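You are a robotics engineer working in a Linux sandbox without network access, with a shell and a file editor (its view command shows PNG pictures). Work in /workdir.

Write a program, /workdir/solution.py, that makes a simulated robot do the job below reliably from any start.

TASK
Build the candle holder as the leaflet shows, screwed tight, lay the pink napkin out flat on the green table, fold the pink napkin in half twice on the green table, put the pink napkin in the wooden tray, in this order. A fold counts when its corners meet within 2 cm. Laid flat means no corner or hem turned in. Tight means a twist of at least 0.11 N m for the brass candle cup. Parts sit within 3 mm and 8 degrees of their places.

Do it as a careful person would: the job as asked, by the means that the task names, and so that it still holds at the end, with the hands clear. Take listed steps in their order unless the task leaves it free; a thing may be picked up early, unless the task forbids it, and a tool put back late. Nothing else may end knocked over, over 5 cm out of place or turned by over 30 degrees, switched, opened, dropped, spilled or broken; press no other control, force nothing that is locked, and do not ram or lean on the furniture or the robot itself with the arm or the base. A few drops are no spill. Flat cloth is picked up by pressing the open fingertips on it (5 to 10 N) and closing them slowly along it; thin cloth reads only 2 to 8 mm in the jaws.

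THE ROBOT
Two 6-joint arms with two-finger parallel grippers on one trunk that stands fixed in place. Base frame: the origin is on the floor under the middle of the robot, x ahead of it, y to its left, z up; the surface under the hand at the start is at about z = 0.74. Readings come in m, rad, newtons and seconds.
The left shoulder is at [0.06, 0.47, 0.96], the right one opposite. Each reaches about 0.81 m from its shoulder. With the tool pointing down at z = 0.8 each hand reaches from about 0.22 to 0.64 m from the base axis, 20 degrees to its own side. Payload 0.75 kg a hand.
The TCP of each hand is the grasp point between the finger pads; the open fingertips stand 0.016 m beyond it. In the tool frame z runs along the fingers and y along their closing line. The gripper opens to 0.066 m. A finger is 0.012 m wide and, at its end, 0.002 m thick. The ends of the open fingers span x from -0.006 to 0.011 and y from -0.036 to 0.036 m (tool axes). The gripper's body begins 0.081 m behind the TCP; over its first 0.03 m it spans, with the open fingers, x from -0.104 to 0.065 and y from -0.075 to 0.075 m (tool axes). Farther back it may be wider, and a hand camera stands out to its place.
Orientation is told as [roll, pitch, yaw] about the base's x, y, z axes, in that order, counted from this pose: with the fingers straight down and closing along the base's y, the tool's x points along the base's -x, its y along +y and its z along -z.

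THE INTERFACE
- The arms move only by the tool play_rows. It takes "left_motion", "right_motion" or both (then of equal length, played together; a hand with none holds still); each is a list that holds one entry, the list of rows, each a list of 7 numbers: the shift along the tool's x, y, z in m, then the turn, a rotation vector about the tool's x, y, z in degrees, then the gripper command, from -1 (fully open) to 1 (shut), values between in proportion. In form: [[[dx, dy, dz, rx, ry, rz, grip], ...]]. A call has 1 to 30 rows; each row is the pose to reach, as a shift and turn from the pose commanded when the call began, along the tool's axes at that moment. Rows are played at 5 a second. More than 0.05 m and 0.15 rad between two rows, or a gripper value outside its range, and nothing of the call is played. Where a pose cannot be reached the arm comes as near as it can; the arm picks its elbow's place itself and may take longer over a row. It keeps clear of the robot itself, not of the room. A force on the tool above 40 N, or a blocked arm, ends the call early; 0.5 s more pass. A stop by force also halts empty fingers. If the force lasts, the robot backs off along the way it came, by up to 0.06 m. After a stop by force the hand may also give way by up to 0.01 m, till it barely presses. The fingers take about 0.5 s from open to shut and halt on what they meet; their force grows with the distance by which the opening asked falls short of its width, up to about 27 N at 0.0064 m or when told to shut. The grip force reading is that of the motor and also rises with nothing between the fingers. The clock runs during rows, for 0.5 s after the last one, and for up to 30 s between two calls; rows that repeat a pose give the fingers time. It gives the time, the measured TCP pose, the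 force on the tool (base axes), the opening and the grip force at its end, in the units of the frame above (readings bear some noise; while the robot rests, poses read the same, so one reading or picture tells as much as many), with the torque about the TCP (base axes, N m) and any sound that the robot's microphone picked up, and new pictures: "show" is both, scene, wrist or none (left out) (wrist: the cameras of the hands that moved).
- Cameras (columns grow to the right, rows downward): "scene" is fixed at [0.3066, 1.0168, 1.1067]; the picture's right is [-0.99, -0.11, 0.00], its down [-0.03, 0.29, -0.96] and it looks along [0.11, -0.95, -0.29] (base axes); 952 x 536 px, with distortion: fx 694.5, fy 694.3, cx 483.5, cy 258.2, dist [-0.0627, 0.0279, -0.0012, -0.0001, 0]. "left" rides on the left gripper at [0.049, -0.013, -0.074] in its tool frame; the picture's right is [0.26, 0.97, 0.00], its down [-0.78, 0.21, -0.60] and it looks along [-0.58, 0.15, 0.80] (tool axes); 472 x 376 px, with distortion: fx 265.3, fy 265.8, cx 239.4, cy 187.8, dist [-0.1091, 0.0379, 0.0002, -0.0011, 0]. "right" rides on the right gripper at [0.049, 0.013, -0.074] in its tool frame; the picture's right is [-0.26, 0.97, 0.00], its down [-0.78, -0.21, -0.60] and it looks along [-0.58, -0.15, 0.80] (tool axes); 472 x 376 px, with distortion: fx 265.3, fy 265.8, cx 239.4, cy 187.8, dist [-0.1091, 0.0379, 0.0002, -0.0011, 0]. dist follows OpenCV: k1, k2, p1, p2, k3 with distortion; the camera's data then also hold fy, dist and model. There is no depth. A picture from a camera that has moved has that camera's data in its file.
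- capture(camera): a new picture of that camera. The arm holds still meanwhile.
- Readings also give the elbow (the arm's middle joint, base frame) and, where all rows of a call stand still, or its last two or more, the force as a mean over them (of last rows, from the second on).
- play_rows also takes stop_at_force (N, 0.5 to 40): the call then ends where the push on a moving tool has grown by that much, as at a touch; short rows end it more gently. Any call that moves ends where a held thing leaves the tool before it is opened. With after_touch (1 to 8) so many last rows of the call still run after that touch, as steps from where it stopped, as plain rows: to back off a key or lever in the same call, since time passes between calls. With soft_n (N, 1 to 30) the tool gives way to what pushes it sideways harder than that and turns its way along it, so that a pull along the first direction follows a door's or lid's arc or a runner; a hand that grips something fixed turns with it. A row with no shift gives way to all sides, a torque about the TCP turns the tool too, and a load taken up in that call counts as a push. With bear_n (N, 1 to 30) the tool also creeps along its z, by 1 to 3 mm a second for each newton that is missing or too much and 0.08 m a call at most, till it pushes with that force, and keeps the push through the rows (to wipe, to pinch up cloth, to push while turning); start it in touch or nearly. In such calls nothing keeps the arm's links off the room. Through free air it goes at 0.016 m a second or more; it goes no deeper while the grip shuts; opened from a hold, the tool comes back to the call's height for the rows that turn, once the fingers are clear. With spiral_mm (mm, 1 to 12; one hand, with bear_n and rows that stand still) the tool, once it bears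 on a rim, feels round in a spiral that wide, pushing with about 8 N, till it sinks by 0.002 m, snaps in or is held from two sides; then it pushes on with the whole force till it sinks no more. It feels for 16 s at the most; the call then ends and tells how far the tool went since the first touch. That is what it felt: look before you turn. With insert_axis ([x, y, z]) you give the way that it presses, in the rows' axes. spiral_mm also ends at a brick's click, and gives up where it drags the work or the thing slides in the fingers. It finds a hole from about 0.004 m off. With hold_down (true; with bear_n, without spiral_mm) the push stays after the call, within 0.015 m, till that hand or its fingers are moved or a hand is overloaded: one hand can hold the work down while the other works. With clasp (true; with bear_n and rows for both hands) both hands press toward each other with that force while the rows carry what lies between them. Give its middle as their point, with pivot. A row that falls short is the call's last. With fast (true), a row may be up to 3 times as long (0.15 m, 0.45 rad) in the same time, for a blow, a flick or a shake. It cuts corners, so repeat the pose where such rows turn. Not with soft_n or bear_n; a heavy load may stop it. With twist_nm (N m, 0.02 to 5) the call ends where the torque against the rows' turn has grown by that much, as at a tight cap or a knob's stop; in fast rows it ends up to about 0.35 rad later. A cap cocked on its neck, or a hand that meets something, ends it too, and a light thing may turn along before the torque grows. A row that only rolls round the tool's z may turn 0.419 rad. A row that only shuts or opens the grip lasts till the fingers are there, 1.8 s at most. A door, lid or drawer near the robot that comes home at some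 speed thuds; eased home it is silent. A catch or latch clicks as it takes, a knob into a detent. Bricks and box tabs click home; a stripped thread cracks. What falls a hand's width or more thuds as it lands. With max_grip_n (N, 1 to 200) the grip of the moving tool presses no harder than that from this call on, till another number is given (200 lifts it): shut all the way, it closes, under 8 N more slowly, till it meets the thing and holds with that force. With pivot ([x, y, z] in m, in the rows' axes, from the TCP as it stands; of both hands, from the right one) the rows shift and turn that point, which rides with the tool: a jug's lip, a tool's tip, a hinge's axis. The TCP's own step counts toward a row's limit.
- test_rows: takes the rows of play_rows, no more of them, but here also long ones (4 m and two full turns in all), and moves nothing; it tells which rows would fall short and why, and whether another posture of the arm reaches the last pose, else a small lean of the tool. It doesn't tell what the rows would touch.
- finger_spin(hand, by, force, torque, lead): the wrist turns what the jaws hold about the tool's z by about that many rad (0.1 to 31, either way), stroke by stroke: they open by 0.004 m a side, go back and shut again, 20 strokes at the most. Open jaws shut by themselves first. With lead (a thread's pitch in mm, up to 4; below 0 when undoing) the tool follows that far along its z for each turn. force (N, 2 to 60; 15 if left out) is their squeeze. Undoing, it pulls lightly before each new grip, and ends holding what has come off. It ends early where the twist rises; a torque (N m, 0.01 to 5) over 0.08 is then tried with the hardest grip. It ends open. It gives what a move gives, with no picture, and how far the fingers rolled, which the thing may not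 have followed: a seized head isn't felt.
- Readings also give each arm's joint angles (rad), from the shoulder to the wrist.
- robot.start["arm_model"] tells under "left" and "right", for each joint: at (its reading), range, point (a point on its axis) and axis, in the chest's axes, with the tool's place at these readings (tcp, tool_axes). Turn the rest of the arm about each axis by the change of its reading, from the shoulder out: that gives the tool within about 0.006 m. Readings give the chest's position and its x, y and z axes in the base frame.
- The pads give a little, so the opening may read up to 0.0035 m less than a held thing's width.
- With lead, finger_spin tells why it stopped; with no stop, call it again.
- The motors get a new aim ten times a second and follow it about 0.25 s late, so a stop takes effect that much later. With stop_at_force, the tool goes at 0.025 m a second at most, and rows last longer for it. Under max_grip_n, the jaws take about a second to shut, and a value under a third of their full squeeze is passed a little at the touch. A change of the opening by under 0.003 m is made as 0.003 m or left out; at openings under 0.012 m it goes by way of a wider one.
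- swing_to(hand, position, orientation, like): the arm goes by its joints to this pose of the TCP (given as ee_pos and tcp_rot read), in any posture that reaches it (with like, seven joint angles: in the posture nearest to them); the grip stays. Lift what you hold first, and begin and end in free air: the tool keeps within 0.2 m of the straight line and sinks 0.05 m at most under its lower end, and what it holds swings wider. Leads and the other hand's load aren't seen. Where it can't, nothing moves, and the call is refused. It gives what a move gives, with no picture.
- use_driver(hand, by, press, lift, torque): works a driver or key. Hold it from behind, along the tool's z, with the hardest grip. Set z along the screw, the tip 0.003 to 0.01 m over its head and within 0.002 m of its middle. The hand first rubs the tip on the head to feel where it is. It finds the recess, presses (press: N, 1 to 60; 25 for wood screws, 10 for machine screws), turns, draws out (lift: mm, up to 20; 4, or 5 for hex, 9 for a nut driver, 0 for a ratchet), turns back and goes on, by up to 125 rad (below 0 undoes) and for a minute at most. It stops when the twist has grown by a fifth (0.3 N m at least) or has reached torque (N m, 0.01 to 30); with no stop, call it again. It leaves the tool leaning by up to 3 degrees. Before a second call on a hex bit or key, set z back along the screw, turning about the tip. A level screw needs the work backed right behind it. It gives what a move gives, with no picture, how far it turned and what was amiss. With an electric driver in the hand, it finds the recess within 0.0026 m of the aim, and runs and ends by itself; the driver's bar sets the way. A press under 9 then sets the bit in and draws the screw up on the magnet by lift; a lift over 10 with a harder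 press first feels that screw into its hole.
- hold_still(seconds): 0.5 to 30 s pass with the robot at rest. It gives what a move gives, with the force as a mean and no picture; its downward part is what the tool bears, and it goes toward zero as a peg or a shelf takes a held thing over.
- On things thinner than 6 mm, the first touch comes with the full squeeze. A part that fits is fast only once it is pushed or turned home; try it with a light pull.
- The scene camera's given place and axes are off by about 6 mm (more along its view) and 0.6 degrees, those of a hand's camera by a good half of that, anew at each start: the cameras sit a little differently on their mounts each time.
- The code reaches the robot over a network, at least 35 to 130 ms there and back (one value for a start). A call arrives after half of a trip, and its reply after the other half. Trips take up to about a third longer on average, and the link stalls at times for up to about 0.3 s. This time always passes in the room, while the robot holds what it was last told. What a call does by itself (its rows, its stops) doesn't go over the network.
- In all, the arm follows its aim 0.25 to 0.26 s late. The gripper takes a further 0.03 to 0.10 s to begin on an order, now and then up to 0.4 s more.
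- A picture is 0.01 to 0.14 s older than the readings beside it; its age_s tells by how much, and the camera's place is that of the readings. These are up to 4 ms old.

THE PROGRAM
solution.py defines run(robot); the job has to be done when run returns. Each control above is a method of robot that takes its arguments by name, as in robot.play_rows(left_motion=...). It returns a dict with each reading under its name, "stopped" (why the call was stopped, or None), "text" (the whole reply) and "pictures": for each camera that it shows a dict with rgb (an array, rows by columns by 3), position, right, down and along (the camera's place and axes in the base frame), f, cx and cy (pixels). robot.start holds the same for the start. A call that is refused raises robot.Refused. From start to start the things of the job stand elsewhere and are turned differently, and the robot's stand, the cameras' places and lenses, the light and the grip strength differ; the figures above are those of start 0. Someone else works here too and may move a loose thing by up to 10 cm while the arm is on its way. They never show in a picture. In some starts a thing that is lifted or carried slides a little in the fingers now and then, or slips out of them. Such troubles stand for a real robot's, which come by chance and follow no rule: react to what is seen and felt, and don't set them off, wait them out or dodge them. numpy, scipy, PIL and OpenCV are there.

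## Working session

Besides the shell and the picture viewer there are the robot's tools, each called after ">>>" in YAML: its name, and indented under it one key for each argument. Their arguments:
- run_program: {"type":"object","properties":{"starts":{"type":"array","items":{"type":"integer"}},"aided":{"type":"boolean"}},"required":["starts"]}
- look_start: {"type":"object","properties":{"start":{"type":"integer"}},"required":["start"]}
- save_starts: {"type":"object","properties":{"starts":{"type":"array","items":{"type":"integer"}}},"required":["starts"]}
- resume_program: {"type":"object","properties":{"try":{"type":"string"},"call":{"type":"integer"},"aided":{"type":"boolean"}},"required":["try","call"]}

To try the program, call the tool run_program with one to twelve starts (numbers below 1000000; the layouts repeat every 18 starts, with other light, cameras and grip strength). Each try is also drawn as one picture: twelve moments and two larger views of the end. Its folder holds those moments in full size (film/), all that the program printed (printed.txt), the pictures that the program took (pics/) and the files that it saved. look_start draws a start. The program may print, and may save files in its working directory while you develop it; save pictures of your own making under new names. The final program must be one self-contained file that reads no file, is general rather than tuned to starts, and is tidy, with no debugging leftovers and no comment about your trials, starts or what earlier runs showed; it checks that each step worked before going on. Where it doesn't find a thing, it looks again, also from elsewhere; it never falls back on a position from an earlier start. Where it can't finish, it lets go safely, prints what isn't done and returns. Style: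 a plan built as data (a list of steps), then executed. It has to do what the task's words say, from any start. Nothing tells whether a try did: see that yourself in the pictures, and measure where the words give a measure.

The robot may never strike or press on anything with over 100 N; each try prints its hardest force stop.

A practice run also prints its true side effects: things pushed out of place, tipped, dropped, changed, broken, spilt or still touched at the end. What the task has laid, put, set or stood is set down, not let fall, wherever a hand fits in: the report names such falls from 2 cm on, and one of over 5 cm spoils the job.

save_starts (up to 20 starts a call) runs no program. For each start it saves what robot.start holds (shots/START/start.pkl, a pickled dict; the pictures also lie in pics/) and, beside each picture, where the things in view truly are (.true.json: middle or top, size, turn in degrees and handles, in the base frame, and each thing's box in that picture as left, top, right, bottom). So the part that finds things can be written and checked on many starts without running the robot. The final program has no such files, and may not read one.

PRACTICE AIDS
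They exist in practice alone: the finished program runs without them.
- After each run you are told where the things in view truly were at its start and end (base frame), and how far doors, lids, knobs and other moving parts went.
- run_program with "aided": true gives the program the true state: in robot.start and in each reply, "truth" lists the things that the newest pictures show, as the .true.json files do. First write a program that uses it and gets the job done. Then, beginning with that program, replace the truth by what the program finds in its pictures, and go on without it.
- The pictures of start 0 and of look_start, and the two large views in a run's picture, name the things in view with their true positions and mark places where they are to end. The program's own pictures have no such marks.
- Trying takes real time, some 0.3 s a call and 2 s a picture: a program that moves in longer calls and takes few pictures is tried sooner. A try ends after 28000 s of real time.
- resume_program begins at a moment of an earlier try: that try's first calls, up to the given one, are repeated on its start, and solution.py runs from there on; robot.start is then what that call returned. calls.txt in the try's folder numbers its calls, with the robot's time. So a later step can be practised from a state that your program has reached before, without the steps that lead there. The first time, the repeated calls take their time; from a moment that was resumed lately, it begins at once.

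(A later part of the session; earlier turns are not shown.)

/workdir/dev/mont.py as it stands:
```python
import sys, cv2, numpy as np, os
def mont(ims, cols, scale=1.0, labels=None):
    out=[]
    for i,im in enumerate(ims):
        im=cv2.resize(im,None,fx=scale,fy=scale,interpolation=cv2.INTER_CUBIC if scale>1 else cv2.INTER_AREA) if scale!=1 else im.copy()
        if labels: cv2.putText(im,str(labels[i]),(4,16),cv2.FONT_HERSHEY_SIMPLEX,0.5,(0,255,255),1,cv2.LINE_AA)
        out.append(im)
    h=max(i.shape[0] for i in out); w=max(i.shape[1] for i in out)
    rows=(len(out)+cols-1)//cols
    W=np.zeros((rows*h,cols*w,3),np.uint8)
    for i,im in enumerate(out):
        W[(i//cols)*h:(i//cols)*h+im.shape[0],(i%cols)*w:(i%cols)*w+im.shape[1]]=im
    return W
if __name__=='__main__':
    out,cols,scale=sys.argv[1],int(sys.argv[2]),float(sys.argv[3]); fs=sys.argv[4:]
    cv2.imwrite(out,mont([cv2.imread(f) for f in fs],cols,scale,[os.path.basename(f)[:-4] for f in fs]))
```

```bash
cd /workdir; cat src/10_geometry.py src/60_napkin_seeing.py src/80_plan.py src/40_seeing.py
```

```text
import dataclasses
import functools
import itertools
import math

import cv2
import numpy as np

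TABLE_Z = 0.74          # height of the table top
TIP = 0.016             # the fingertips stand this far beyond the TCP
OPENING = 0.066         # widest gap of the fingers
DOWN = np.diag([-1.0, 1.0, -1.0])
UP = np.array([0.0, 0.0, 1.0])


class Failed(Exception):
    """A step could not be done."""


class Again(Failed):
    """A step went wrong in a way that another try may mend."""


class Undone(Again):
    """What an earlier step did no longer holds."""


# --------------------------------------------------------------------------------------------
# Geometry
# --------------------------------------------------------------------------------------------

def norm(v):
    return float(np.linalg.norm(v))


def unit(v):
    return np.asarray(v, float) / np.maximum(np.linalg.norm(v, axis=-1, keepdims=True), 1e-12)


def dot(a, b):
    return (a * b).sum(-1)


def turn(vector):
    """Rotation matrix of a rotation vector."""
    return cv2.Rodrigues(np.array(vector, float))[0]


def turn_of(matrix):
    """Rotation vector of a rotation matrix."""
    skew = np.array([matrix[2, 1] - matrix[1, 2], matrix[0, 2] - matrix[2, 0], matrix[1, 0] - matrix[0, 1]]) / 2
    cosine = (np.trace(matrix) - 1) / 2
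    if cosine < -0.99:
        return cv2.Rodrigues(np.array(matrix))[0].ravel()
    return unit(skew) * math.atan2(norm(skew), cosine)


def wrap(angle):
    return (angle + math.pi) % (2 * math.pi) - math.pi


def heading(v):
    return math.atan2(v[1], v[0])


def toward(angle):
    return np.array([math.cos(angle), math.sin(angle)])


def across(v):
    """The plane vector turned a quarter turn to the left."""
    return np.array([-v[1], v[0]])


def at(xy, height=0.0):
    """The point at this height over the table."""
    return np.array([xy[0], xy[1], TABLE_Z + height])


def attitude(yaw, lean=0.0):
    """Tool orientation: fingers down, closing across the heading yaw, their tips leaning out along it."""
    return turn(UP * yaw) @ turn([0, -lean, 0]) @ DOWN


def yaw_of(rot):
    return heading(rot[:2, 1]) - math.pi / 2


def between(a, b, share):
    """The pose a share of the way from pose a to pose b."""
    return a[0] + share * (b[0] - a[0]), turn(share * turn_of(b[1] @ a[1].T)) @ a[1]


def fit_rectangle(points):
    """The smallest rectangle round plane points: its centre, the heading nearest to x of a side, and its sizes."""
    centre, sizes, degrees = cv2.minAreaRect((1000 * points).astype(np.float32))
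    quarters = round(degrees / 90)
    return np.array(centre) / 1000, math.radians(degrees - 90 * quarters), np.roll(sizes, quarters) / 1000


class Box:
    """A box, or an array of like boxes: the middle, the axes as columns, and the half sizes along them."""

    def __init__(self, middle, axes, half):
        self.middle, self.axes, self.half = np.array(middle, float), np.array(axes, float), np.array(half, float)

    def gap(self, other):
        """The widest slab that fits between the two boxes; below zero where they overlap."""
        own, others = np.broadcast_arrays(self.axes, other.axes)
        a, b = np.swapaxes(own, -1, -2), np.swapaxes(others, -1, -2)
        mixed = np.cross(a[..., None, :], b[..., None, :, :]).reshape(*a.shape[:-2], 9, 3)
        normals = np.concatenate([a, b, mixed], -2)
        lengths = np.linalg.norm(normals, axis=-1)
        gaps = (np.abs(normals @ (other.middle - self.middle)[..., None])[..., 0]
                - np.abs(normals @ own) @ self.half - np.abs(normals @ others) @ other.half)
        return np.where(lengths > 1e-3, gaps / np.maximum(lengths, 1e-3), -1).max(-1)


def slab(centre, angle, half, height):
    """A box that stands on the table, with these half sizes along and across a heading."""
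    return Box(at(centre, height / 2), turn(UP * angle), (*half, height / 2))


def hand_box(pose):
    """The gripper's body and wrist, with the TCP at this pose or these poses."""
    return Box(pose[0] + pose[1] @ [-0.0195, 0, -0.135], pose[1], [0.0845, 0.075, 0.06])


STAND = Box((-0.1, 0, 0.81), np.eye(3), (0.28, 0.7, 0.03))     # the slab that carries the arms
TABLE = Box((0.6, 0, TABLE_Z - 0.1), np.eye(3), (1.0, 1.0, 0.1))


def raised(pose, height):
    return pose[0] + UP * height, pose[1]


def tipped(tip, rot):
    """The pose that has the fingertips over tip, with their lower edge at its height."""
    return tip - rot @ [0.003, 0, TIP] + 0.005 * np.abs(rot[..., 2, :1]) * UP, rot


def cheapest(cost, pos, rot, complaint):
    """The pose of least cost."""
    best = np.argmin(cost)
    if not np.isfinite(cost[best]):
        raise Failed(complaint)
    return pos[best], rot[best]


# --------------------------------------------------------------------------------------------
# Seeing the napkin
# --------------------------------------------------------------------------------------------

SIDE = 0.32             # of the napkin
CHECK = 0.04            # the spacing of its white lines


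class Corner:
    """A corner of the napkin's outline, with the directions of its two sides: the second lies left of the first."""

    def __init__(self, xy, first, second, index):
        self.xy, self.first, self.second, self.index = xy, first, second, index
        self.score = 0.0


class Napkin:
    """The napkin as it lies, from views of the hands' cameras."""

    def __init__(self, views, centre, half=0.3):
        self.map = top = Map(views, centre, half)
        pink = grown(grown(top.anywhere(is_pink), -2), 9)
        mask = grown(grown(pink & top.anywhere(is_cloth), 3), -3) & ~top.anywhere(is_table)
        mask = grown(grown(mask, -2), 2)
        if mask.sum() < 3000:
            raise Again("the napkin is not in view")
        self.rim = top.outline(mask)
        self.mask = np.zeros(mask.shape, np.uint8)
        cv2.fillPoly(self.mask, [np.round((self.rim - top.origin)[:, ::-1] / top.step).astype(np.int32)], 1)
        self.area = self.mask.sum() * top.step ** 2
        self.centre = top.xy[self.mask > 0].mean(0)
        self.whole = top.read(grown(top.known, -3), self.rim).mean() > 0.99
        self.corners = self.find_corners()
        self.quad = self.find_quad()
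        self.middle, self.angle, self.sizes = fit_rectangle(self.rim)

    def bend(self, steps):
        """How far the rim turns to the left at each of its places, over this many steps to either side."""
        ahead, behind = np.roll(self.rim, -steps, 0) - self.rim, self.rim - np.roll(self.rim, steps, 0)
        return wrap(np.arctan2(ahead[:, 1], ahead[:, 0]) - np.arctan2(behind[:, 1], behind[:, 0]))

    def find_quad(self):
        """The four places on the rim that span most: near left, near right, far right and far left."""
        quad = self.rim[(self.rim @ [[-1, -1, 1, 1], [1, -1, -1, 1]]).argmax(0)]
        for k in list(range(4)) * 3:
            quad[k] = self.rim[(self.rim @ across(quad[k - 1] - quad[k - 3])).argmax()]
        return np.roll(quad, -int((quad @ [-1, 1]).argmax()), 0)

    def hems(self, way):
        """Pairs of steps along the rim that may be the ends of a hem facing this way, the likeliest first."""
        count = len(self.rim)
        worth = 0.5 * np.clip(self.bend(28), 0, 1.5)
        for corner in self.corners:
            worth[corner.index] += 0.1 + corner.score
        ends = np.union1d(np.arange(0, count, 14), [corner.index for corner in self.corners]).astype(int)
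        first, last = (grid.ravel() for grid in np.meshgrid(ends, ends))
        length, chord = (last - first) % count * self.map.step, self.rim[last] - self.rim[first]
        facing = unit(chord) @ across(way)
        score = worth[first] + worth[last] + 2 * facing - 0.5 * ((length - 0.3) / 0.07) ** 2
        order = np.argsort(-score)
        order = order[((length > 0.18) & (length < 0.42) & (facing > 0.3))[order]]
        return list(zip(first[order], first[order] + (last - first)[order] % count))

    def spot(self, step):
        """A place just inside the rim at this step along it, and the rim's direction there."""
        before, here, after = self.rim[(step + np.array([-18, 0, 18])) % len(self.rim)]
        return here + 0.01 * across(unit(after - before)), unit(after - before)

    @property
    def sides(self):
        return np.linalg.norm(self.quad - np.roll(self.quad, 1, 0), axis=1)

    @property
    def diagonals(self):
        return np.linalg.norm(self.quad[:2] - self.quad[2:], axis=1)

    def is_flat(self):
        """A corner or hem that is turned in would shorten a side or a diagonal."""
        return self.area > 0.95 * SIDE ** 2 and self.sides.min() > SIDE - 0.024 and self.diagonals.min() > 1.414 * SIDE - 0.02

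    def is_folded(self, *sizes):
        """Whether it fills a rectangle of these sizes, with no layer standing out by as much as 2 cm."""
        spare = np.sort(self.sizes) - sorted(sizes)
        return np.abs(spare).max() < 0.02 and self.area > 0.86 * self.sizes.prod()

    def find_corners(self):
        """The sharp turns of the outline, scored by how much they look like a true corner lying flat."""
        rim, bend, corners = self.rim, self.bend(18), []
        peak = bend >= np.max([np.roll(bend, k) for k in range(-12, 13)], 0)
        for index in np.flatnonzero(peak & (bend > 0.7)):
            lines = []
            for way in (1, -1):
                points = rim[(index + way * np.arange(5, 34)) % len(rim)]
                direction = np.linalg.svd(points - points.mean(0), full_matrices=False)[2][0]
                lines.append((points.mean(0), direction * np.sign(direction @ (points[-1] - points[0]))))
            (a, first), (b, second) = lines
            xy = rim[index]
            if across(first) @ second > 0.6:
                xy = a + first * np.linalg.solve(np.c_[first, -second], b - a)[0]
            corner = Corner(xy if norm(xy - rim[index]) < 0.01 else rim[index], first, second, index)
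            corner.score = self.likeness(corner) * math.exp(-(first @ second / 0.4) ** 2)
            corners.append(corner)
        return sorted(corners, key=lambda corner: -corner.score)

    def likeness(self, corner):
        """How well the white lines near a corner run along both of its sides, as they do at a hem."""
        steps = np.arange(0.002, 0.056, 0.002)
        u, v = np.meshgrid(steps, steps, indexing="ij")
        places = corner.xy + u[..., None] * corner.first + v[..., None] * corner.second
        best = 0.0
        for tint, seen in zip(self.map.tints, self.map.seen):
            if self.map.read(seen, places).mean() < 0.97:
                continue
            white = -np.clip(self.map.read(tint[..., 0], places), 0.15, 0.55)
            lines = [np.exp(-(((steps - shift + CHECK / 2) % CHECK - CHECK / 2) / 0.0035) ** 2)
                     for shift in np.arange(-0.002, 0.008, 0.002)]
            for a in lines:
                for b in lines:
                    best = max(best, np.corrcoef(np.maximum.outer(a, b).ravel(), white.ravel())[0, 1])
        return best
# --------------------------------------------------------------------------------------------
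# The plan
# --------------------------------------------------------------------------------------------

@dataclasses.dataclass(eq=False)
class Step:
    """One step of the job. Its action checks its own result and raises if that is amiss."""

    name: str
    action: object
    recover: object         # what is done before another try
    undone: str = None      # the step to go back to when the work so far no longer holds
    tries: int = 8


def make_plan(builder, folder):
    build, relook, flat = builder.recover, folder.look, "lay the napkin out flat"
    return [Step("pull the napkin off the parts", folder.uncover, relook),
            Step("set the foot where there is room", builder.set_foot, build),
            Step("find the stud", builder.look_at_holder, build),
            Step("put the leaf collar on the stud", functools.partial(builder.thread, COLLAR), build),
            Step("put the berry ring on the stud", functools.partial(builder.thread, RING), build),
            Step("put the drip dish on the stud", functools.partial(builder.thread, DISH), build),
            Step("screw the candle cup tight", builder.screw_cup, build),
            Step("move the holder out of the way", builder.clear_holder, build),
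            Step("stand the candle in its cup", builder.stand_candle, build),
            Step("find room for the napkin", folder.choose_site, relook),
            Step(flat, folder.lay_flat, None),
            Step("fold the napkin in half", folder.fold_once, relook, flat),
            Step("fold the napkin in half again", folder.fold_again, relook, flat),
            Step("find the tray", folder.find_tray, None),
            Step("put the napkin in the tray", folder.put_in_tray, relook, flat)]


def execute(plan):
    """Do the steps in their order, trying again after a mishap. Returns the steps that are not done."""
    names, mishaps, index, mend = [step.name for step in plan], dict.fromkeys(plan, 0), 0, None
    while index < len(plan):
        step = plan[index]
        say("W STEP", step.name)
        try:
            if mend:
                mend()
            step.action()
            index, mend = index + 1, None
        except Failed as trouble:
            say("W AGAIN", trouble)
            print(f"{step.name}: {trouble}")
            mishaps[step] += 1
            if not isinstance(trouble, Again) or mishaps[step] == step.tries:
                break
            if isinstance(trouble, Undone):
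                index, mend = names.index(step.undone), None
            else:
                mend = step.recover
    return names[index:]


# --------------------------------------------------------------------------------------------
# Seeing: colours, and the table top from above
# --------------------------------------------------------------------------------------------

def log_colour(rgb):
    """Red over green, blue over green and brightness, as logarithms."""
    logs = np.log(cv2.GaussianBlur(rgb.astype(np.float32), (0, 0), 0.6) + 4)
    return np.stack([logs[..., 0] - logs[..., 1], logs[..., 2] - logs[..., 1], logs.mean(2)], -1)


def table_colour(views):
    """The log colour of the green table, as the camera of these views renders it."""
    modes = []
    for view in views:
        colours = log_colour(view.rgb)[view.free]
        colours = colours[(colours[:, :2].sum(1) < -0.04) & (colours[:, 2] > np.percentile(colours[:, 2], 30))]
        if len(colours) > 5000:
            counts, reds, blues = np.histogram2d(colours[:, 0], colours[:, 1], 100, [[-0.5, 0.5]] * 2)
            i, j = np.unravel_index(cv2.GaussianBlur(counts, (0, 0), 1.5).argmax(), counts.shape)
            near = np.linalg.norm(colours[:, :2] - [reds[i] + 0.005, blues[j] + 0.005], axis=1) < 0.04
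            modes.append(np.median(colours[near], 0))
    if not modes:
        raise Failed("the green table is not in view")
    return np.median(modes, 0).astype(np.float32)


def near_colour(tint, first, last, within):
    """Which pixels lie within this distance of the stretch of hues from first to last."""
    line = np.subtract(last, first)
    share = np.clip((tint[..., :2] - first) @ line / max(line @ line, 1e-9), 0, 1)
    return np.linalg.norm(tint[..., :2] - first - share[..., None] * line, axis=-1) < within


def is_table(tint):
    return near_colour(tint, (0, 0), (0.02, 0), 0.07) & (tint[..., 2] > -0.9)


def is_pink(tint):
    return near_colour(tint, (0.38, 0.16), (0.5, 0.19), 0.065)


def is_cloth(tint):
    return near_colour(tint, (0.15, 0.07), (0.52, 0.19), 0.075) & (tint[..., 0] > 0.095) & (tint[..., 2] > -1.2)


def disc(radius):
    return cv2.getStructuringElement(cv2.MORPH_ELLIPSE, (2 * radius + 1,) * 2)


def grown(mask, radius):
    """The mask grown by this many pixels, or shrunk if they are below zero."""
    return (cv2.dilate if radius > 0 else cv2.erode)(mask.astype(np.uint8), disc(abs(radius))) > 0


class Map:
    """A square of a level over the table as seen from above; rows run along x and columns along y."""

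    def __init__(self, views, centre, half, height=0.001, step=0.001):
        self.step, self.origin = step, np.asarray(centre)[:2] - half
        count = round(2 * half / step)
        self.xy = self.origin + step * np.stack(np.mgrid[:count, :count], -1)
        points = np.dstack([self.xy, np.full((count, count), TABLE_Z + height)])
        self.tints = np.array([view.sample(view.tint, points) for view in views])
        self.seen = np.array([view.sample(view.free.astype(np.float32), points) > 0.99 for view in views])
        sharpness = np.array([(view.pos[2] - TABLE_Z) / np.linalg.norm(points - view.pos, axis=-1) ** 3 for view in views])
        self.best = (sharpness * self.seen).argmax(0)
        self.tint = np.take_along_axis(self.tints, self.best[None, ..., None], 0)[0]
        self.known = self.seen.any(0)

    def anywhere(self, test):
        """The pixels that pass a colour test in at least one view."""
        return np.any([test(tint) & seen for tint, seen in zip(self.tints, self.seen)], 0)

    def read(self, image, xy):
        """Values of an image of this map at an array of places."""
        pixels = (np.asarray(xy) - self.origin)[..., ::-1] / self.step
        values = pick(np.asarray(image, np.float32), pixels.reshape(1, -1, 2))
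        return values.reshape(pixels.shape[:-1] + np.shape(image)[2:])

    def outline(self, mask):
        """The places along the rim of the mask's largest patch, counterclockwise, one step apart."""
        contours = cv2.findContours(mask.astype(np.uint8), cv2.RETR_EXTERNAL, cv2.CHAIN_APPROX_NONE)[0]
        rim = self.origin + self.step * max(contours, key=cv2.contourArea)[:, 0, ::-1]
        if cv2.contourArea(rim.astype(np.float32), True) < 0:
            rim = rim[::-1]
        rim = sum(np.roll(rim, k, 0) for k in range(-2, 3)) / 5
        rim = np.r_[rim, rim[:1]]
        way = np.r_[0, np.cumsum(np.linalg.norm(np.diff(rim, axis=0), axis=1))]
        return np.stack([np.interp(np.arange(0, way[-1], self.step), way, rim[:, k]) for k in (0, 1)], 1)
```

```bash
cd /workdir; cat dev/devtools.py dev/z1.py dev/mk.sh dev/w.sh dev/n.sh dev/p4.py dev/p5.py dev/ed.py; cat v/lay.txt | head -60
```

```text
# ---- development only ----
import pickle, time, os, sys
np.set_printoptions(precision=4, suppress=True, linewidth=170)
_LOG=open('dev.txt','w') if os.path.exists('.link') else sys.stdout
def say(*a):
    print(*a,file=_LOG,flush=True)
class Recorder:
    def __init__(s,robot):
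        s._r=robot; s.start=robot.start; s.Refused=robot.Refused; s.n=0; s.truth={}; s._t(robot.start)
        s.f=open('log.pkl','wb'); pickle.dump(('start',{},robot.start),s.f); s.t0=time.time(); s.time=robot.start.get('t',0)
    def _t(s,r):
        for t in r.get('truth') or []:
            if 'centre' in t: s.truth[t['name']]=t
    def __getattr__(s,name):
        def call(**kw):
            r=getattr(s._r,name)(**kw); s.n+=1; s._t(r); s.time=r.get('t',s.time)
            r2=dict(r)
            if r.get('pictures'):
                r2['pictures']={c:{**p,'rgb':cv2.imencode('.png',p['rgb'])[1]} for c,p in r['pictures'].items()}
            pickle.dump((name,kw,r2),s.f); s.f.flush()
            if name!='capture':
                hs=[h for h in('left','right') if h+'_motion' in kw or kw.get('hand')==h]
                say(f"  [{s.n}] t={s.time:.1f} rt={time.time()-s.t0:.0f} {name}",{k:v for k,v in kw.items() if 'motion' not in k} or '',*[f"{h[0]}:{len(kw.get(h+'_motion',[[]])[0])} {r[h+'_ee_pos']} F{r[h+'_force']} Tz{r[h+'_torque'][2]} w{r[h+'_width']}" for h in hs if h+'_ee_pos' in r],(r.get('stopped') or '')[:150],*[l for l in r['text'].split('\n') if ':' not in l[:32] and not l.startswith(('stopped','left joints','right joints'))],*[l for l in r['text'].split('\n') if l.startswith('sound')])
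            else: say(f"  [{s.n}] capture {kw['camera']}")
            return r
        return call
def read_log(path):
    out=[]
    with open(path+'/log.pkl','rb') as f:
        while True:
            try: x=pickle.load(f)
            except Exception: break
            if isinstance(x,list): return x
            for p in (x[2].get('pictures') or {}).values():
                if p['rgb'].ndim<3: p['rgb']=cv2.imdecode(p['rgb'],1)
            out.append(x)
    return out
class Replay:
    def __init__(s,start): s.start=start
def logged_views(path):
    L=read_log(path); body=Body(Replay(L[0][2])); V=[]
    for n,(name,kw,r) in enumerate(L):
        if 'left_ee_pos' in r: body.take(r)
        for c,p in (r.get('pictures') or {}).items():
            v=View(p,{'left':body.left,'right':body.right}.get(c)); v.n=n; v.cam=c; v.raw=p; v.truth={t['name']:t for t in r.get('truth') or [] if 'centre' in t}; V.append(v)
    return L,body,V
def dev_key(robot):
    return os.path.basename(os.getcwd()).split('_start')[1].split('_')[0]
def dev_cal(robot, body):
    """calibrate, or load the calibration when resumed"""
    f=f'/workdir/dev/cal/{dev_key(robot)}.pkl'
    if robot.start['t']>0.5 or (os.path.exists(f) and globals().get('SKIP_CAL')):
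        for a,c in zip(body.arms,pickle.load(open(f,'rb'))): a.offsets,a.mount,_,a.table=c
        return
    views,spots,share,unsure=calibrate(body); say('cal',len(spots),share,np.degrees(unsure))
    for a in body.arms: say(np.degrees(a.offsets),a.mount)
    pickle.dump([(a.offsets,a.mount,0,a.table) for a in body.arms],open(f,'wb'))
def load_cal(body,key,V=()):
    for a,c in zip(body.arms,pickle.load(open(f'/workdir/dev/cal/{key}.pkl','rb'))): a.offsets,a.mount,_,a.table=c
    for v in V: v.place()
def map_image(top):
    t=top.tint; g=t[...,2]-(t[...,0]+t[...,1])/3
    im=np.clip(np.exp(np.dstack([g+t[...,1]-0.1,g,g+t[...,0]-0.1]))*150,0,255).astype(np.uint8)*top.known[...,None].astype(np.uint8)
    return np.ascontiguousarray(im[::-1,::-1])
def map_px(top,xy):
    p=(np.asarray(xy)[...,:2]-top.origin)/top.step; n=len(top.xy)
    return np.round(np.stack([n-1-p[...,1],n-1-p[...,0]],-1)).astype(np.int32)
def draw_napkin(nap,truth=None,marks=()):
    top=nap.map; im=map_image(top); P=lambda xy:tuple(int(x) for x in map_px(top,xy))
    cv2.polylines(im,[map_px(top,nap.rim)],True,(255,120,0),1)
    for c in nap.corners:
        for d in (c.first,c.second): cv2.line(im,P(c.xy),P(c.xy+0.02*d),(0,0,0),1)
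        cv2.putText(im,f'{c.score:.2f}',P(c.xy-0.02*unit(c.first+c.second)+[0,0.012]),0,0.4,(0,0,160),1)
    if truth:
        for k,c in enumerate(truth['own_corners']): cv2.circle(im,P(c),2,(0,255,255),-1); cv2.putText(im,str(k),P(c),0,0.4,(0,255,255),1)
    for m in marks: cv2.circle(im,P(m),3,(0,200,0),-1)
    return im
TRUE_NAMES={'birch foot':'birch foot','leaf collar':'teal leaf collar','berry ring':'red berry ring','drip dish':'brass drip dish','candle cup':'brass candle cup','candle':'short red candle'}
def true_of(body,part):
    t=body.robot.truth.get(TRUE_NAMES[part.name])
    return np.array(t['centre'])-[0,0,TABLE_Z+part.height/2] if t else np.zeros(3)
def dev_survey(run):
    """views and spots of an earlier try's look round"""
    L,b,V=logged_views('/workdir/runs/'+run); load_cal(b,run.split('start')[1],V)
    vs=[v for v in V if v.arm and 0<v.n<28]
    return vs,adjust(vs,find_tracks(vs),b.arms)[0]
def dev_steps(b,steps):
    try:
        for f in steps:
            for k in range(6):
                try:
                    if k: b.recover()
                    f(); break
                except Again as e: say('W AGAIN',e)
            else: raise Failed('tries')
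    except Failed as e: say('W FAILED',e); print('failed',e)
def dev_corners(body):
    if not body.robot.truth: return ''
    body.view(); return [[round(x*1000) for x in (c[0],c[1],c[2]-TABLE_Z)] for c in body.robot.truth['pink napkin']['own_corners']]
def dev_look(f):
    n=f.napkin; r=f.body.robot; t=r.truth.get('pink napkin')
    cv2.imwrite(f'nap{r.n:03d}.png',draw_napkin(n,t,n.quad))
    say('LOOK',r.n,'rt',round(time.time()-r.t0),'area',round(n.area/SIDE**2,3),(n.sides*1000).round(),(n.diagonals*1000).round(),(n.sizes*1000).round(),n.whole,*([t['lies_open'],t['top_z'],[[round(x*1000) for x in (c[0],c[1],c[2]-TABLE_Z)] for c in t['own_corners']]] if t else []))
    if time.time()-r.t0>r.__dict__.get('limit',1e9): raise Late()
def dev_variant(body): return VARIANTS.get(int(dev_key(body.robot)),0)
VARIANTS={}
def dev_save(robot,room,b,f):
    d=dict(places={p.name:v for p,v in room.places.items()},built=[p.name for p in room.built],leaflet=room.leaflet and (room.leaflet.middle,room.leaflet.axes,room.leaflet.half),tray=room.tray,edge=room.edge,space=room.space,level=b.level,site=f.site,hem=f.hem,centre=f.napkin.centre)
    pickle.dump(d,open(f'state{robot.n:03d}.pkl','wb'))
def dev_restore(body,path):
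    d=pickle.load(open('/workdir/runs/'+path,'rb')); P={p.name:p for p in PARTS}
    room=Room.__new__(Room); room.places={P[n]:v for n,v in d['places'].items()}; room.built=[P[n] for n in d['built']]; room.leaflet=d['leaflet'] and Box(*d['leaflet'])
    room.tray,room.edge,room.space=d['tray'],d['edge'],d['space']; room.map=Map.__new__(Map); room.map.step=0.004; room.map.xy=np.array([-0.1,-0.55])+0.004*np.stack(np.mgrid[:300,:300],-1)
    b=Builder(body,room); b.level=d['level']; f=Folder.__new__(Folder); f.body,f.room,f.site,f.hem=body,room,d['site'],d['hem']; f.napkin=Napkin.__new__(Napkin); f.napkin.centre=d['centre']
    return room,b,f
def dev_execute(robot,room,b,f,plan,limit=1e9):
    def wrap_(step,act=None):
        act=step.action
        def go():
            dev_save(robot,room,b,f); act()
        step.action=go
    for s in plan: wrap_(s)
    robot.limit=limit
    try: left=execute(plan)
    except Late: left=['late']
    say('W LEFT',left); print('left:',left[:1],'rt',round(time.time()-robot.t0))
class Late(Exception): pass
VARIANTS={0:0,2:1,3:2,4:3,6:4,8:5,10:0,11:2,12:1,13:4,15:3,17:5}
def run(robot):
    robot=Recorder(robot); body=Body(robot)
    views,spots,share,unsure=calibrate(body)
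    if os.path.exists('.link'): pickle.dump([(a.offsets,a.mount,0,a.table) for a in body.arms],open(f'/workdir/dev/cal/{dev_key(robot)}.pkl','wb'))
    room=Room(views,spots); b=Builder(body,room); f=Folder(body,room,views); del views
    plan=make_plan(b,f)
    if dev_key(robot)=='11' or os.environ.get('CLOTH'): plan=plan[:1]+plan[9:]
    dev_execute(robot,room,b,f,plan,4800)
    body.travel({arm: park_pose(arm) for arm in body.arms})
#!/bin/bash
cd /workdir; cat src/*.py dev/devtools.py $(for f in "$@"; do echo dev/$f; done) > solution.py; python3 -m py_compile solution.py && date
#!/bin/bash
# usage: w.sh RUN_startS [pattern] [exclude]
grep -hE "${2:-^W |spiral|finger_spin|stopped|sound}" /workdir/runs/$1/dev.txt | grep -vE "${3:-zzzz}" | sed 's/np.float64//g; s/  */ /g; s/\b0\.0/.0/g; s/the commanded pose is now the measured one//; s/the left tool went since the first touch/went/' | cut -c1-${W:-230}
#!/bin/bash
# compact cloth log
grep -hE '^(W (sweep|pinch|square|fold|tug|AGAIN|tray|carry |site)|LOOK)' /workdir/runs/$1/dev.txt | sed -n '/W site/,$p' | sed 's/np.float64//g; s/array//g; s/  */ /g; s/\b0\.0/.0/g; s/\. / /g; s/\.\]/]/g; s/, /,/g; s/^W //; s/rt [0-9]* area//; s/True//' | grep -v 'not got' | cut -c1-${W:-150}
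"""fold results from the logs"""
import sys,glob,re,numpy as np
for d in sorted(glob.glob(f'/workdir/runs/{sys.argv[1]}_start*')):
    L=[l for l in open(d+'/dev.txt').read().split('\n') if l.startswith(('LOOK','W fold','W carry kind','W STEP','W pinch'))]; last=None; pend=None; step=''
    for l in L:
        if l.startswith('W STEP'): step=l[7:]
        elif l.startswith('W pinch'): pin=l[l.index(']')+2:]
        elif l.startswith('LOOK'):
            m=re.search(r'(True|False) ([\d.]+) ([\d.]+) (\[\[.*)',l)
            if not m: continue
            cur=(int(l.split()[1]),float(m[2]),np.array(eval(m[4]),float),' '.join(l[l.index('area')+5:m.start()].replace('.]',']').replace('. ',' ').split()))
            if pend:
                c=cur[2]; D=np.linalg.norm(c[:,None]-c,axis=-1); b=last[2]
                if pend=='F1': print(d[-2:].replace('t',''),last[0],'flat',last[1],np.linalg.norm(b-np.roll(b,1,0),axis=1).round().astype(int),b[:,2].astype(int),'F1',np.sort(D[np.triu_indices(4,1)])[:2].round(),cur[3])
                else: print('    ',pend,cur[0],D[np.triu_indices(4,1)].round().astype(int),c[:,2].astype(int),cur[3],pin)
                pend=None
            last=cur
        elif l.startswith('W fold'): pend='F2' if 'again' in step else 'F1'
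        else: pend='C'+l.split()[3]
"""montage of crops: run:n ..."""
exec(open('/workdir/dev/lib.py').read())
cols=int(sys.argv[2]); half=int(sys.argv[3]); ims=[]; names=[]
for a in sys.argv[4:]:
    s,n=a.split(':'); im=cv2.imread(f'runs/{sys.argv[1]}_start{s}/nap{int(n):03d}.png')
    m=(im[...,0]==255)&(im[...,1]==120); ys,xs=np.nonzero(m); cy,cx=(ys.min()+ys.max())//2,(xs.min()+xs.max())//2
    im=cv2.copyMakeBorder(im,300,300,300,300,0); ims.append(im[cy+300-half:cy+300+half,cx+300-half:cx+300+half]); names.append(a)
cv2.imwrite('v/a.png',mont(ims,cols,min(1.0,1400/cols/2/half),names))
def sub(f,a,b,n=1):
    s=open('/workdir/'+f).read(); assert s.count(a)>=1,(f,a); assert n!=1 or s.count(a)==1,(f,a,s.count(a)); open('/workdir/'+f,'w').write(s.replace(a,b))
def cut(f,a,z,b):
    """replace from the start of a up to the start of z"""
    s=open('/workdir/'+f).read(); i=s.index(a); j=s.index(z,i+1) if z else len(s); open('/workdir/'+f,'w').write(s[:i]+b+s[j:])
R,PL,SE,PS,H,NS,N,P='src/20_robot.py','src/25_planning.py','src/40_seeing.py','src/50_parts_seeing.py','src/55_holder.py','src/60_napkin_seeing.py','src/65_napkin.py','src/80_plan.py'
0 front 0.225 ty -0.050 tray [0.403, -0.402] -85.0 nap [0.392, -0.111] foot(0.34,0.11) collar(0.31,0.32) ring(0.57,0.22) dish(0.55,0.34) candle(0.52,0.13) cup(0.46,0.31)
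1 front 0.275 ty 0.000 tray [0.477, -0.329] -88.0 nap [0.471, -0.018] foot(0.54,0.14) collar(0.35,0.39) ring(0.49,0.28) dish(0.63,0.40) candle(0.41,0.24) cup(0.47,0.42)
2 front 0.225 ty 0.050 tray [0.39, -0.316] -90.0 nap [0.437, 0.021] foot(0.49,0.38) collar(0.33,0.38) ring(0.50,0.16) dish(0.33,0.21) candle(0.58,0.41) cup(0.55,0.52)
3 front 0.275 ty -0.050 tray [0.429, -0.394] -101.0 nap [0.46, -0.018] foot(0.59,0.34) collar(0.45,0.23) ring(0.57,0.09) dish(0.45,0.10) candle(0.45,0.39) cup(0.46,0.33)
4 front 0.225 ty 0.050 tray [0.514, -0.271] -104.0 nap [0.377, 0.057] foot(0.45,0.24) collar(0.33,0.47) ring(0.46,0.46) dish(0.31,0.24) candle(0.47,0.38) cup(0.54,0.20)
5 front 0.275 ty 0.050 tray [0.567, -0.311] -89.0 nap [0.407, 0.047] foot(0.62,0.28) collar(0.50,0.44) ring(0.62,0.47) dish(0.52,0.17) candle(0.35,0.16) cup(0.32,0.27)
6 front 0.175 ty -0.050 tray [0.431, -0.39] -91.0 nap [0.427, -0.026] foot(0.39,0.25) collar(0.25,0.28) ring(0.47,0.06) dish(0.33,0.10) candle(0.48,0.17) cup(0.44,0.39)
7 front 0.275 ty 0.050 tray [0.449, -0.289] -95.0 nap [0.501, 0.007] foot(0.46,0.23) collar(0.39,0.47) ring(0.58,0.17) dish(0.33,0.19) candle(0.63,0.49) cup(0.42,0.37)
8 front 0.225 ty -0.100 tray [0.446, -0.436] -89.0 nap [0.396, -0.125] foot(0.46,0.06) collar(0.31,0.30) ring(0.56,0.30) dish(0.45,0.27) candle(0.33,0.07) cup(0.35,0.18)
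9 front 0.275 ty -0.050 tray [0.56, -0.402] -88.0 nap [0.5, -0.087] foot(0.48,0.28) collar(0.33,0.34) ring(0.48,0.39) dish(0.39,0.07) candle(0.56,0.08) cup(0.60,0.23)
10 front 0.325 ty -0.050 tray [0.567, -0.385] -102.0 nap [0.468, -0.088] foot(0.57,0.32) collar(0.43,0.38) ring(0.44,0.10) dish(0.53,0.15) candle(0.57,0.40) cup(0.70,0.29)
11 front 0.225 ty 0.000 tray [0.422, -0.355] -86.0 nap [0.395, 0.024] foot(0.44,0.36) collar(0.30,0.37) ring(0.38,0.21) dish(0.56,0.25) candle(0.30,0.46) cup(0.57,0.15)
12 front 0.225 ty 0.100 tray [0.467, -0.23] -76.0 nap [0.43, 0.069] foot(0.39,0.40) collar(0.59,0.42) ring(0.55,0.16) dish(0.47,0.51) candle(0.30,0.40) cup(0.48,0.44)
13 front 0.225 ty 0.100 tray [0.528, -0.218] -97.0 nap [0.385, 0.081] foot(0.53,0.53) collar(0.36,0.51) ring(0.47,0.33) dish(0.37,0.30) candle(0.57,0.21) cup(0.60,0.32)
14 front 0.275 ty 0.050 tray [0.51, -0.269] -86.0 nap [0.505, 0.067] foot(0.43,0.34) collar(0.40,0.50) ring(0.58,0.36) dish(0.40,0.23) candle(0.45,0.15) cup(0.33,0.16)
15 front 0.275 ty 0.050 tray [0.515, -0.295] -88.0 nap [0.522, 0.051] foot(0.54,0.26) collar(0.51,0.47) ring(0.63,0.43) dish(0.43,0.21) candle(0.42,0.31) cup(0.66,0.23)
16 front 0.275 ty -0.050 tray [0.411, -0.364] -94.0 nap [0.468, -0.038] foot(0.48,0.17) collar(0.33,0.22) ring(0.61,0.28) dish(0.66,0.12) candle(0.44,0.37) cup(0.42,0.28)
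17 front 0.175 ty 0.000 tray [0.395, -0.352] -88.0 nap [0.349, 0.013] foot(0.33,0.29) collar(0.49,0.33) ring(0.29,0.41) dish(0.23,0.15) candle(0.41,0.17) cup(0.47,0.11)
```

```bash
cd /workdir; ls -t dev/*.py | head -100 | tr '\n' ' '; echo; for d in $(ls runs | cut -d_ -f1 | sort -u); do echo -n "$d: "; ls -d runs/${d}_* | sed 's/.*_start//' | tr '\n' ' '; f=$(ls -d runs/${d}_* | head -1); date -r $f +%H:%M; done; ls runs/038_start11 | head -50
```

```text
dev/q1.py dev/ed.py dev/z1.py dev/devtools.py dev/p8.py dev/p7.py dev/p6.py dev/p5.py dev/p4.py dev/p3.py dev/p2.py dev/p1.py dev/m1.py dev/g14.py dev/z0.py dev/g12.py dev/g13.py dev/g11.py dev/g10.py dev/g9.py dev/g7.py dev/g8.py dev/g6.py dev/y2.py dev/g5.py dev/g4.py dev/y1.py dev/g2.py dev/g3.py dev/h2.py dev/g1.py dev/h6.py dev/h5.py dev/h4.py dev/lib.py dev/h3.py dev/h1.py dev/x11.py dev/cl.py dev/x8.py dev/x10.py dev/pics.py dev/x9.py dev/x7.py dev/x6.py dev/x5.py dev/t16.py dev/t15.py dev/t14.py dev/x4.py dev/fake.py dev/x3.py dev/x2.py dev/layouts.py dev/x1.py dev/t13.py dev/c3.py dev/t12.py dev/t11.py dev/t10.py dev/t9.py dev/t8.py dev/t7.py dev/t6.py dev/t5.py dev/t4.py dev/t3.py dev/c2.py dev/t2.py dev/t1.py dev/show.py dev/c1.py dev/fr.py dev/ba2.py dev/ba.py dev/e2.py dev/camu.py dev/mont.py dev/e1.py dev/base0.py 
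002: 0 04:36
003: 15 16 2 6 04:44
004: 10 11 13 05:04
005: 10 11 13 05:14
006: 1 10 11 12 13 2 3 4 6 8 05:26
007: 1 11 13 2 3 4 6 8 05:39
008: 11 05:58
009: 11 06:06
010: 11 06:09
011: 11 06:19
012: 11 06:31
013: 11 06:39
014: 11 06:45
015: 11 06:54
016: 11 07:05
017: 11 07:21
018: 11 07:28
019: 11 07:32
020: 11 07:41
021: 11 07:45
022: 11 07:49
023: 11 07:56
024: 11 07:58
025: 11 08:30
026: 11 08:35
027: 11 08:39
028: 11 08:44
029: 11 08:49
030: 11 08:52
031: 11 08:59
032: 11 16 2 09:26
033: 11 09:34
034: 11 09:40
035: 11 09:45
036: 0 10 16 17 3 10:07
037: 0 10:43
038: 0 10 11 12 13 15 17 2 3 4 6 8 11:31
calls.txt
dev.txt
film
film.png
log.pkl
nap031.png
nap052.png
nap069.png
nap072.png
nap092.png
nap113.png
nap134.png
nap155.png
nap158.png
nap178.png
nap198.png
nap201.png
nap213.png
nap225.png
nap237.png
nap258.png
nap272.png
nap286.png
nap306.png
nap318.png
nap330.png
nap342.png
nap354.png
nap368.png
nap388.png
nap409.png
nap421.png
nap433.png
nap445.png
nap457.png
nap477.png
nap491.png
nap505.png
nap525.png
nap543.png
nap546.png
nap560.png
nap574.png
nap594.png
nap615.png
nap618.png
nap630.png
nap642.png
nap654.png
nap674.png
```

```bash
cd /workdir; cat dev/q1.py; cat dev/lib.py; cat dev/z0.py; cat dev/fake.py; cat dev/g12.py
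```

```text
exec(open('/workdir/dev/lib.py').read())
L=read_log('runs/038_start11'); body=Body(Replay(L[0][2]))
f=Folder.__new__(Folder); f.body=body; f.plan=lambda st,sway=2.4: plan_hands(st,[TABLE],sway)
def lean(p,a): # outward lean along the crease
    return round(math.asin(np.clip(-p[a][1][:2,2]@unit(p[a][0][:2]-sum(q[0][:2] for q in p.values())/2),-1,1)),1)
start=(np.array([0.412,0]),0.0)
for ang in (0.3,0.5,0.7,0.9,1.1):
  print('angle',ang)
  for y in (-0.04,0,0.04,0.08):
    row=[]
    for x in (0.38,0.41,0.44,0.47):
        site=np.array([x,y]),ang; s=''
        for sway,slack in ((0,0),(0,0.3),(0.2,0.3),(2,0.3)):
            mid=(start[0]+site[0]+0.15*toward(ang))/2,ang/2
            c,p=f.plan(f.lifting(start,0.288)+f.lifting(mid,0.288)[1:]+f.laying(site,0.288,slack),sway); s+='+' if p else '-'
        for span in (0.128,0.1):
            c,p=f.plan(f.lifting((site[0],ang+math.pi/2),-span),0)
            s+=' '+(str([lean(p[0],a) for a in body.arms]) if p else '[  -  -  ]')
        row.append(s.ljust(28))
    print(y,*row,sep=' | ')
import glob
exec(''.join(open(f).read() for f in sorted(glob.glob('/workdir/src/*.py'))+['/workdir/dev/devtools.py']))
import sys; sys.path.insert(0,"/workdir/dev")
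from mont import mont
def bgr(x): return np.ascontiguousarray(x[:,:,::-1])
def run(robot):
    robot=Recorder(robot); body=Body(robot); dev_cal(robot,body)
    views,spots=dev_survey(os.environ['RUN']); room=Room(views,spots); f=Folder(body,room,views); b=Builder(body,room)
    say('W napkin',f.napkin.centre,f.napkin.area/SIDE**2,room.tray)
    body.move({arm:[park_pose(arm)] for arm in body.arms})
    f.uncover(); room.built=list(PARTS); room.places={p:np.array([0.4,room.tray[0][1]+0.72]) for p in PARTS}
    f.choose_site(); f.look(); p=f.plan_sweep(NEAR); say('W',bool(p)); f.sweep(p); f.look()
    def shape(c,a,hx,hy):
        n=Napkin.__new__(Napkin); n.quad=c+np.array([(-1,1),(-1,-1),(1,-1),(1,1)])*(hx,hy)@turn(UP*a)[:2,:2].T; n.area=4*hx*hy; n.middle,n.angle,n.sizes=fit_rectangle(n.quad); n.centre=c
        n.rim=np.concatenate([np.linspace(p,q,int(norm(p-q)*1000),endpoint=False) for p,q in zip(n.quad,np.roll(n.quad,-1,0))]); n.corners=[]; n.map=Map.__new__(Map); n.map.step=0.001
        f.napkin=n; return n
    shape(*f.site,0.15,0.155); f.sweep(f.plan_sweep(FAR)); f.look(); shape(*f.site,0.15,0.155); f.square_up(); f.look(); shape(*f.site,0.16,0.16)
    look=f.look; pf=f.plan_fold; S=[]
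    def plan_fold(start,span,sites,slack):
        s=next(sites); S.append(s); return pf(start,span,itertools.chain([s],sites),slack)
    f.plan_fold=plan_fold; f.look=lambda:(look(),shape(*S[-1],0.08,0.16))[1]; f.fold_once()
    f.look=lambda:(look(),shape(*S[-1],0.08,0.08))[1]; f.fold_again(); f.find_tray()
    try: f.put_in_tray()
    except Again as e: say('W',e)
    import resource; say('W mem',resource.getrusage(0).ru_maxrss/1000)
"""Dry run: python3 fake.py RUN  -> runs solution.py's run() on a kinematic robot over a flat picture of that run's table."""
import sys, os, shutil
run=sys.argv[1]; key=run.split('_start')[1]
d=f'/workdir/v/fake_start{key}'; shutil.rmtree(d,ignore_errors=True); os.makedirs(d); os.chdir(d)
if os.environ.get('QUIET'): open('.link','w')
exec(open('/workdir/solution.py').read().replace("def run(robot)","def run_(robot)"))
Lg,B0,V0=logged_views('/workdir/runs/'+run); load_cal(B0,key,V0)
wv=[v for v in V0 if v.arm]
sel=[v for v in wv if str(v.n) in sys.argv[2].split(',')] if len(sys.argv)>2 else wv[-2:]
TOP=Map(sel,(0.45,0.1),0.55); TINT=np.where(TOP.known[...,None],TOP.tint,0).astype(np.float32)
class Fake:
    class Refused(Exception): pass
    def __init__(s):
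        s.start=Lg[0][2]; s.b=Body(Replay(s.start)); load_cal(s.b,key); s.r=dict(s.start); s.t=0
        s.cmd={a:a.chain(a.q+a.sag(a.q))[2:] for a in s.b.arms}; s.v0={a:[v for v in wv if v.cam==a.name][0] for a in s.b.arms}
        s.truth=sel[-1].truth; s.slack={a:np.zeros(6) for a in s.b.arms}; s.qc={a:a.q+a.sag(a.q) for a in s.b.arms}
    def put(s,a,pos,rot,grip):
        qc=a.solve(pos,rot,s.qc[a]); p,r=a.chain(qc)[2:]
        if norm(p-pos)>0.003: print('!!! short',a.name,pos,norm(p-pos))
        if (qc<a.limits[:,0]).any() or (qc>a.limits[:,1]).any(): print('!!! limit',a.name,qc)
        if pos[2]<0.9 and (pos[0]<0.215 or hand_box((pos+UP*0.012,rot)).gap(STAND)<-0.02): print('!!! stand',a.name,pos)
        s.slack[a]=np.clip(s.slack[a]+qc-s.qc[a],-1.2*a.STICK,1.2*a.STICK); s.qc[a]=qc
        q=qc-a.sag(qc)-s.slack[a]; p,r=a.chain(q)[2:]
        low=a.chain(q+a.offsets); low=(low[2]+TIP*low[3][:,2])[2]-TABLE_Z
        if low<0: q=a.solve(p-UP*low,r,q); p,r=a.chain(q)[2:]
        m=r@DOWN.T; j=np.array(s.r[a.name+'_joint angles'],float); j[a.JOINTS]=q
        s.r.update({a.name+'_ee_pos':list(p.round(4)),a.name+'_tcp_rot':[math.atan2(m[2,1],m[2,2]),-math.asin(m[2,0]),math.atan2(m[1,0],m[0,0])],a.name+'_joint angles':list(j),a.name+'_width':round(max((1-grip)/2*OPENING,0.002),4)})
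        a.read(s.r)
    def reply(s,**kw):
        return {**s.r,'t':s.t,'stopped':None,'text':'','pictures':{},'truth':list(s.truth.values()),**kw}
    def play_rows(s,**kw):
        M={a:np.array(kw[a.name+'_motion'][0]) for a in s.b.arms if a.name+'_motion' in kw}; n=len(next(iter(M.values())))
        assert 1<=n<=30 and all(len(m)==n for m in M.values())
        for a,m in M.items():
            dd=np.diff(np.r_[np.zeros((1,7)),m],axis=0)
            if np.linalg.norm(dd[:,:3],axis=1).max()>0.05 or (np.linalg.norm(np.radians(dd[:,3:6]),axis=1).max()>0.15 and np.abs(m[:,:5]).max()>0): print('!!! REFUSED',np.linalg.norm(dd[:,:3],axis=1).max(),np.linalg.norm(np.radians(dd[:,3:6]),axis=1).max())
        c0=dict(s.cmd); worst=9
        for k in range(n):
            for a,m in M.items():
                s.cmd[a]=(c0[a][0]+c0[a][1]@m[k,:3],c0[a][1]@turn(np.radians(m[k,3:6]))); s.put(a,*s.cmd[a],m[k,6])
            worst=min(worst,hand_box(s.b.left.pose).gap(hand_box(s.b.right.pose)))
        if worst<0.005: print('!!! hands gap',worst)
        if 'bear_n' in kw:
            for a,m in M.items():
                s.cmd[a]=(s.cmd[a][0]-UP*min(0.08,a.tip[2]-TABLE_Z+0.008),s.cmd[a][1]); s.put(a,*s.cmd[a],m[-1,6])
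        s.t+=0.5+0.2*n
        return s.reply()
    def hold_still(s,seconds): s.t+=seconds; return s.reply()
    def capture(s,camera):
        p=dict([v for v in V0 if v.cam==camera][0].raw)
        if camera!='scene':
            a=s.b.left if camera=='left' else s.b.right; v=s.v0[a]; tcp,tool=v.joints[2:]; pos,rot=a.chain(a.q)[2:]; T=rot@tool.T
            p['position']=pos+T@(v.told[0]-tcp); p['right'],p['down'],p['along']=(T@v.told[1]).T
            w=View(p,a); g=w.ground(np.stack(np.meshgrid(np.arange(w.size[0]),np.arange(w.size[1])),-1).astype(float))
            px=((g[...,:2]-TOP.origin)/TOP.step).astype(np.float32); t=cv2.remap(TINT,px[...,1],px[...,0],cv2.INTER_LINEAR)+a.table
            gg=t[...,2]-(t[...,0]+t[...,1])/3; im=np.clip(np.exp(np.dstack([gg+t[...,0],gg,gg+t[...,1]]))-4,0,255).astype(np.uint8); im[finger_mask(w,0)]=30; p['rgb']=im
        return s.reply(pictures={camera:p})
run_(Fake())
"""offline planning over all layouts"""
import sys,re,time; sys.path.insert(0,'/workdir/dev')
exec(open('/workdir/dev/lib.py').read())
LEAF={1:((0.688,0.459),(0.709,0.021)),2:((0.655,0.47),(0.685,0.038)),4:((0.635,0.443),(0.699,0.024)),6:((0.522,0.27),(0.638,-0.137)),8:((0.687,0.378),(0.691,-0.069)),12:((0.6755,0.525),(0.67,0.095)),0:((0.666,0.397),(0.627,-0.034)),3:((0.694,0.409),(0.691,-0.015)),10:((0.758,0.416),(0.788,-0.023)),16:((0.723,0.348),(0.727,-0.083)),17:((0.614,0.456),(0.612,0.025)),11:((0.638,0.396),(0.686,-0.032)),7:((0.63,0.42),(0.71,0.0)),13:((0.69,0.52),(0.66,0.11)),14:((0.685,0.48),(0.685,0.06))}
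L=read_log('runs/006_start1'); body=Body(Replay(L[0][2]))
class N: pass
def fake(k):
    l=open('v/lay.txt').read().split('\n')[k]; front,ty,tx,tyy,ta=[float(x) for x in re.findall(r'-?\d+\.\d+',l)[:5]]
    r=Room.__new__(Room); r.tray=(np.array([tx-0.005,tyy]),math.radians(ta+90)); r.built=list(PARTS); r.places={p:np.array([max(0.36,front+0.09),ty+0.38]) for p in PARTS}
    a,b=map(np.array,LEAF.get(k,((front+0.41,ty+0.42),(front+0.41,ty)))); s=np.r_[unit(a-b),0]; n=np.r_[-across(s),0]; up=n*0.5+UP*0.866
    r.leaflet=Box(at((a+b)/2)+up*0.15,np.stack([s,up,np.cross(s,up)],1),(0.215,0.17,0.005))
    r.edge=np.array([[front-0.008,ty-0.5],[0.95,ty-0.5],[0.95,ty+0.5],[front-0.008,ty+0.5]],np.float32)[:,None]
    f=Folder.__new__(Folder); f.body=body; f.room=r; return f
def shape(f,c,a,hx,hy):
    n=Napkin.__new__(Napkin); n.quad=c+np.array([(-1,1),(-1,-1),(1,-1),(1,1)])*(hx,hy)@turn(UP*a)[:2,:2].T; n.area=4*hx*hy; n.middle,n.angle,n.sizes=fit_rectangle(n.quad); n.centre=c
    n.rim=np.concatenate([np.linspace(p,q,int(norm(p-q)*1000),endpoint=False) for p,q in zip(n.quad,np.roll(n.quad,-1,0))]); n.corners=[]; n.map=N(); n.map.step=0.001
    f.napkin=n; return n
out=[]
def say(*a):
    if a[0] in('W fold','W site'): out.append(a)
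    if a[0] in('W carry kind',): print(int(a[2]),end='')
class Stop(Exception): pass
for k in map(int,sys.argv[1:]) if len(sys.argv)>1 else range(18):
    f=fake(k); t=time.time(); print(k,end=' ')
    try:
        f.choose_site(); c,a=f.site; print('site',c,round(a,2),np.round(f.room.clearance(c,a,(0.16,0.16)),3),round(time.time()-t),end=' | ')
        shape(f,c,a,0.15,0.155); print([bool(f.plan_sweep(h)) for h in (NEAR,FAR)],end=' ')
        shape(f,c,a,0.16,0.16)
        f.fold=lambda *a:None; f.look=lambda:shape(f,*out[-1][2],0.08,0.16); f.fold_once(); print('f1',out[-1][2][0],round(out[-1][2][1],2),round(time.time()-t),end=' | ')
        f.look=lambda:shape(f,*out[-1][2],0.08,0.08); f.fold_again(); print('f2',out[-1][2][0],round(out[-1][2][1]-math.pi/2,2),round(out[-1][3],2),round(time.time()-t),end=' ')
        def stop(*a): raise Stop()
        f.pinch=stop
        for v in range(6):
            dev_variant=lambda b:v
            try: f.put_in_tray()
            except (Stop,Failed): pass
        print()
    except Failed as e: print('FAILED',e,round(time.time()-t))
```

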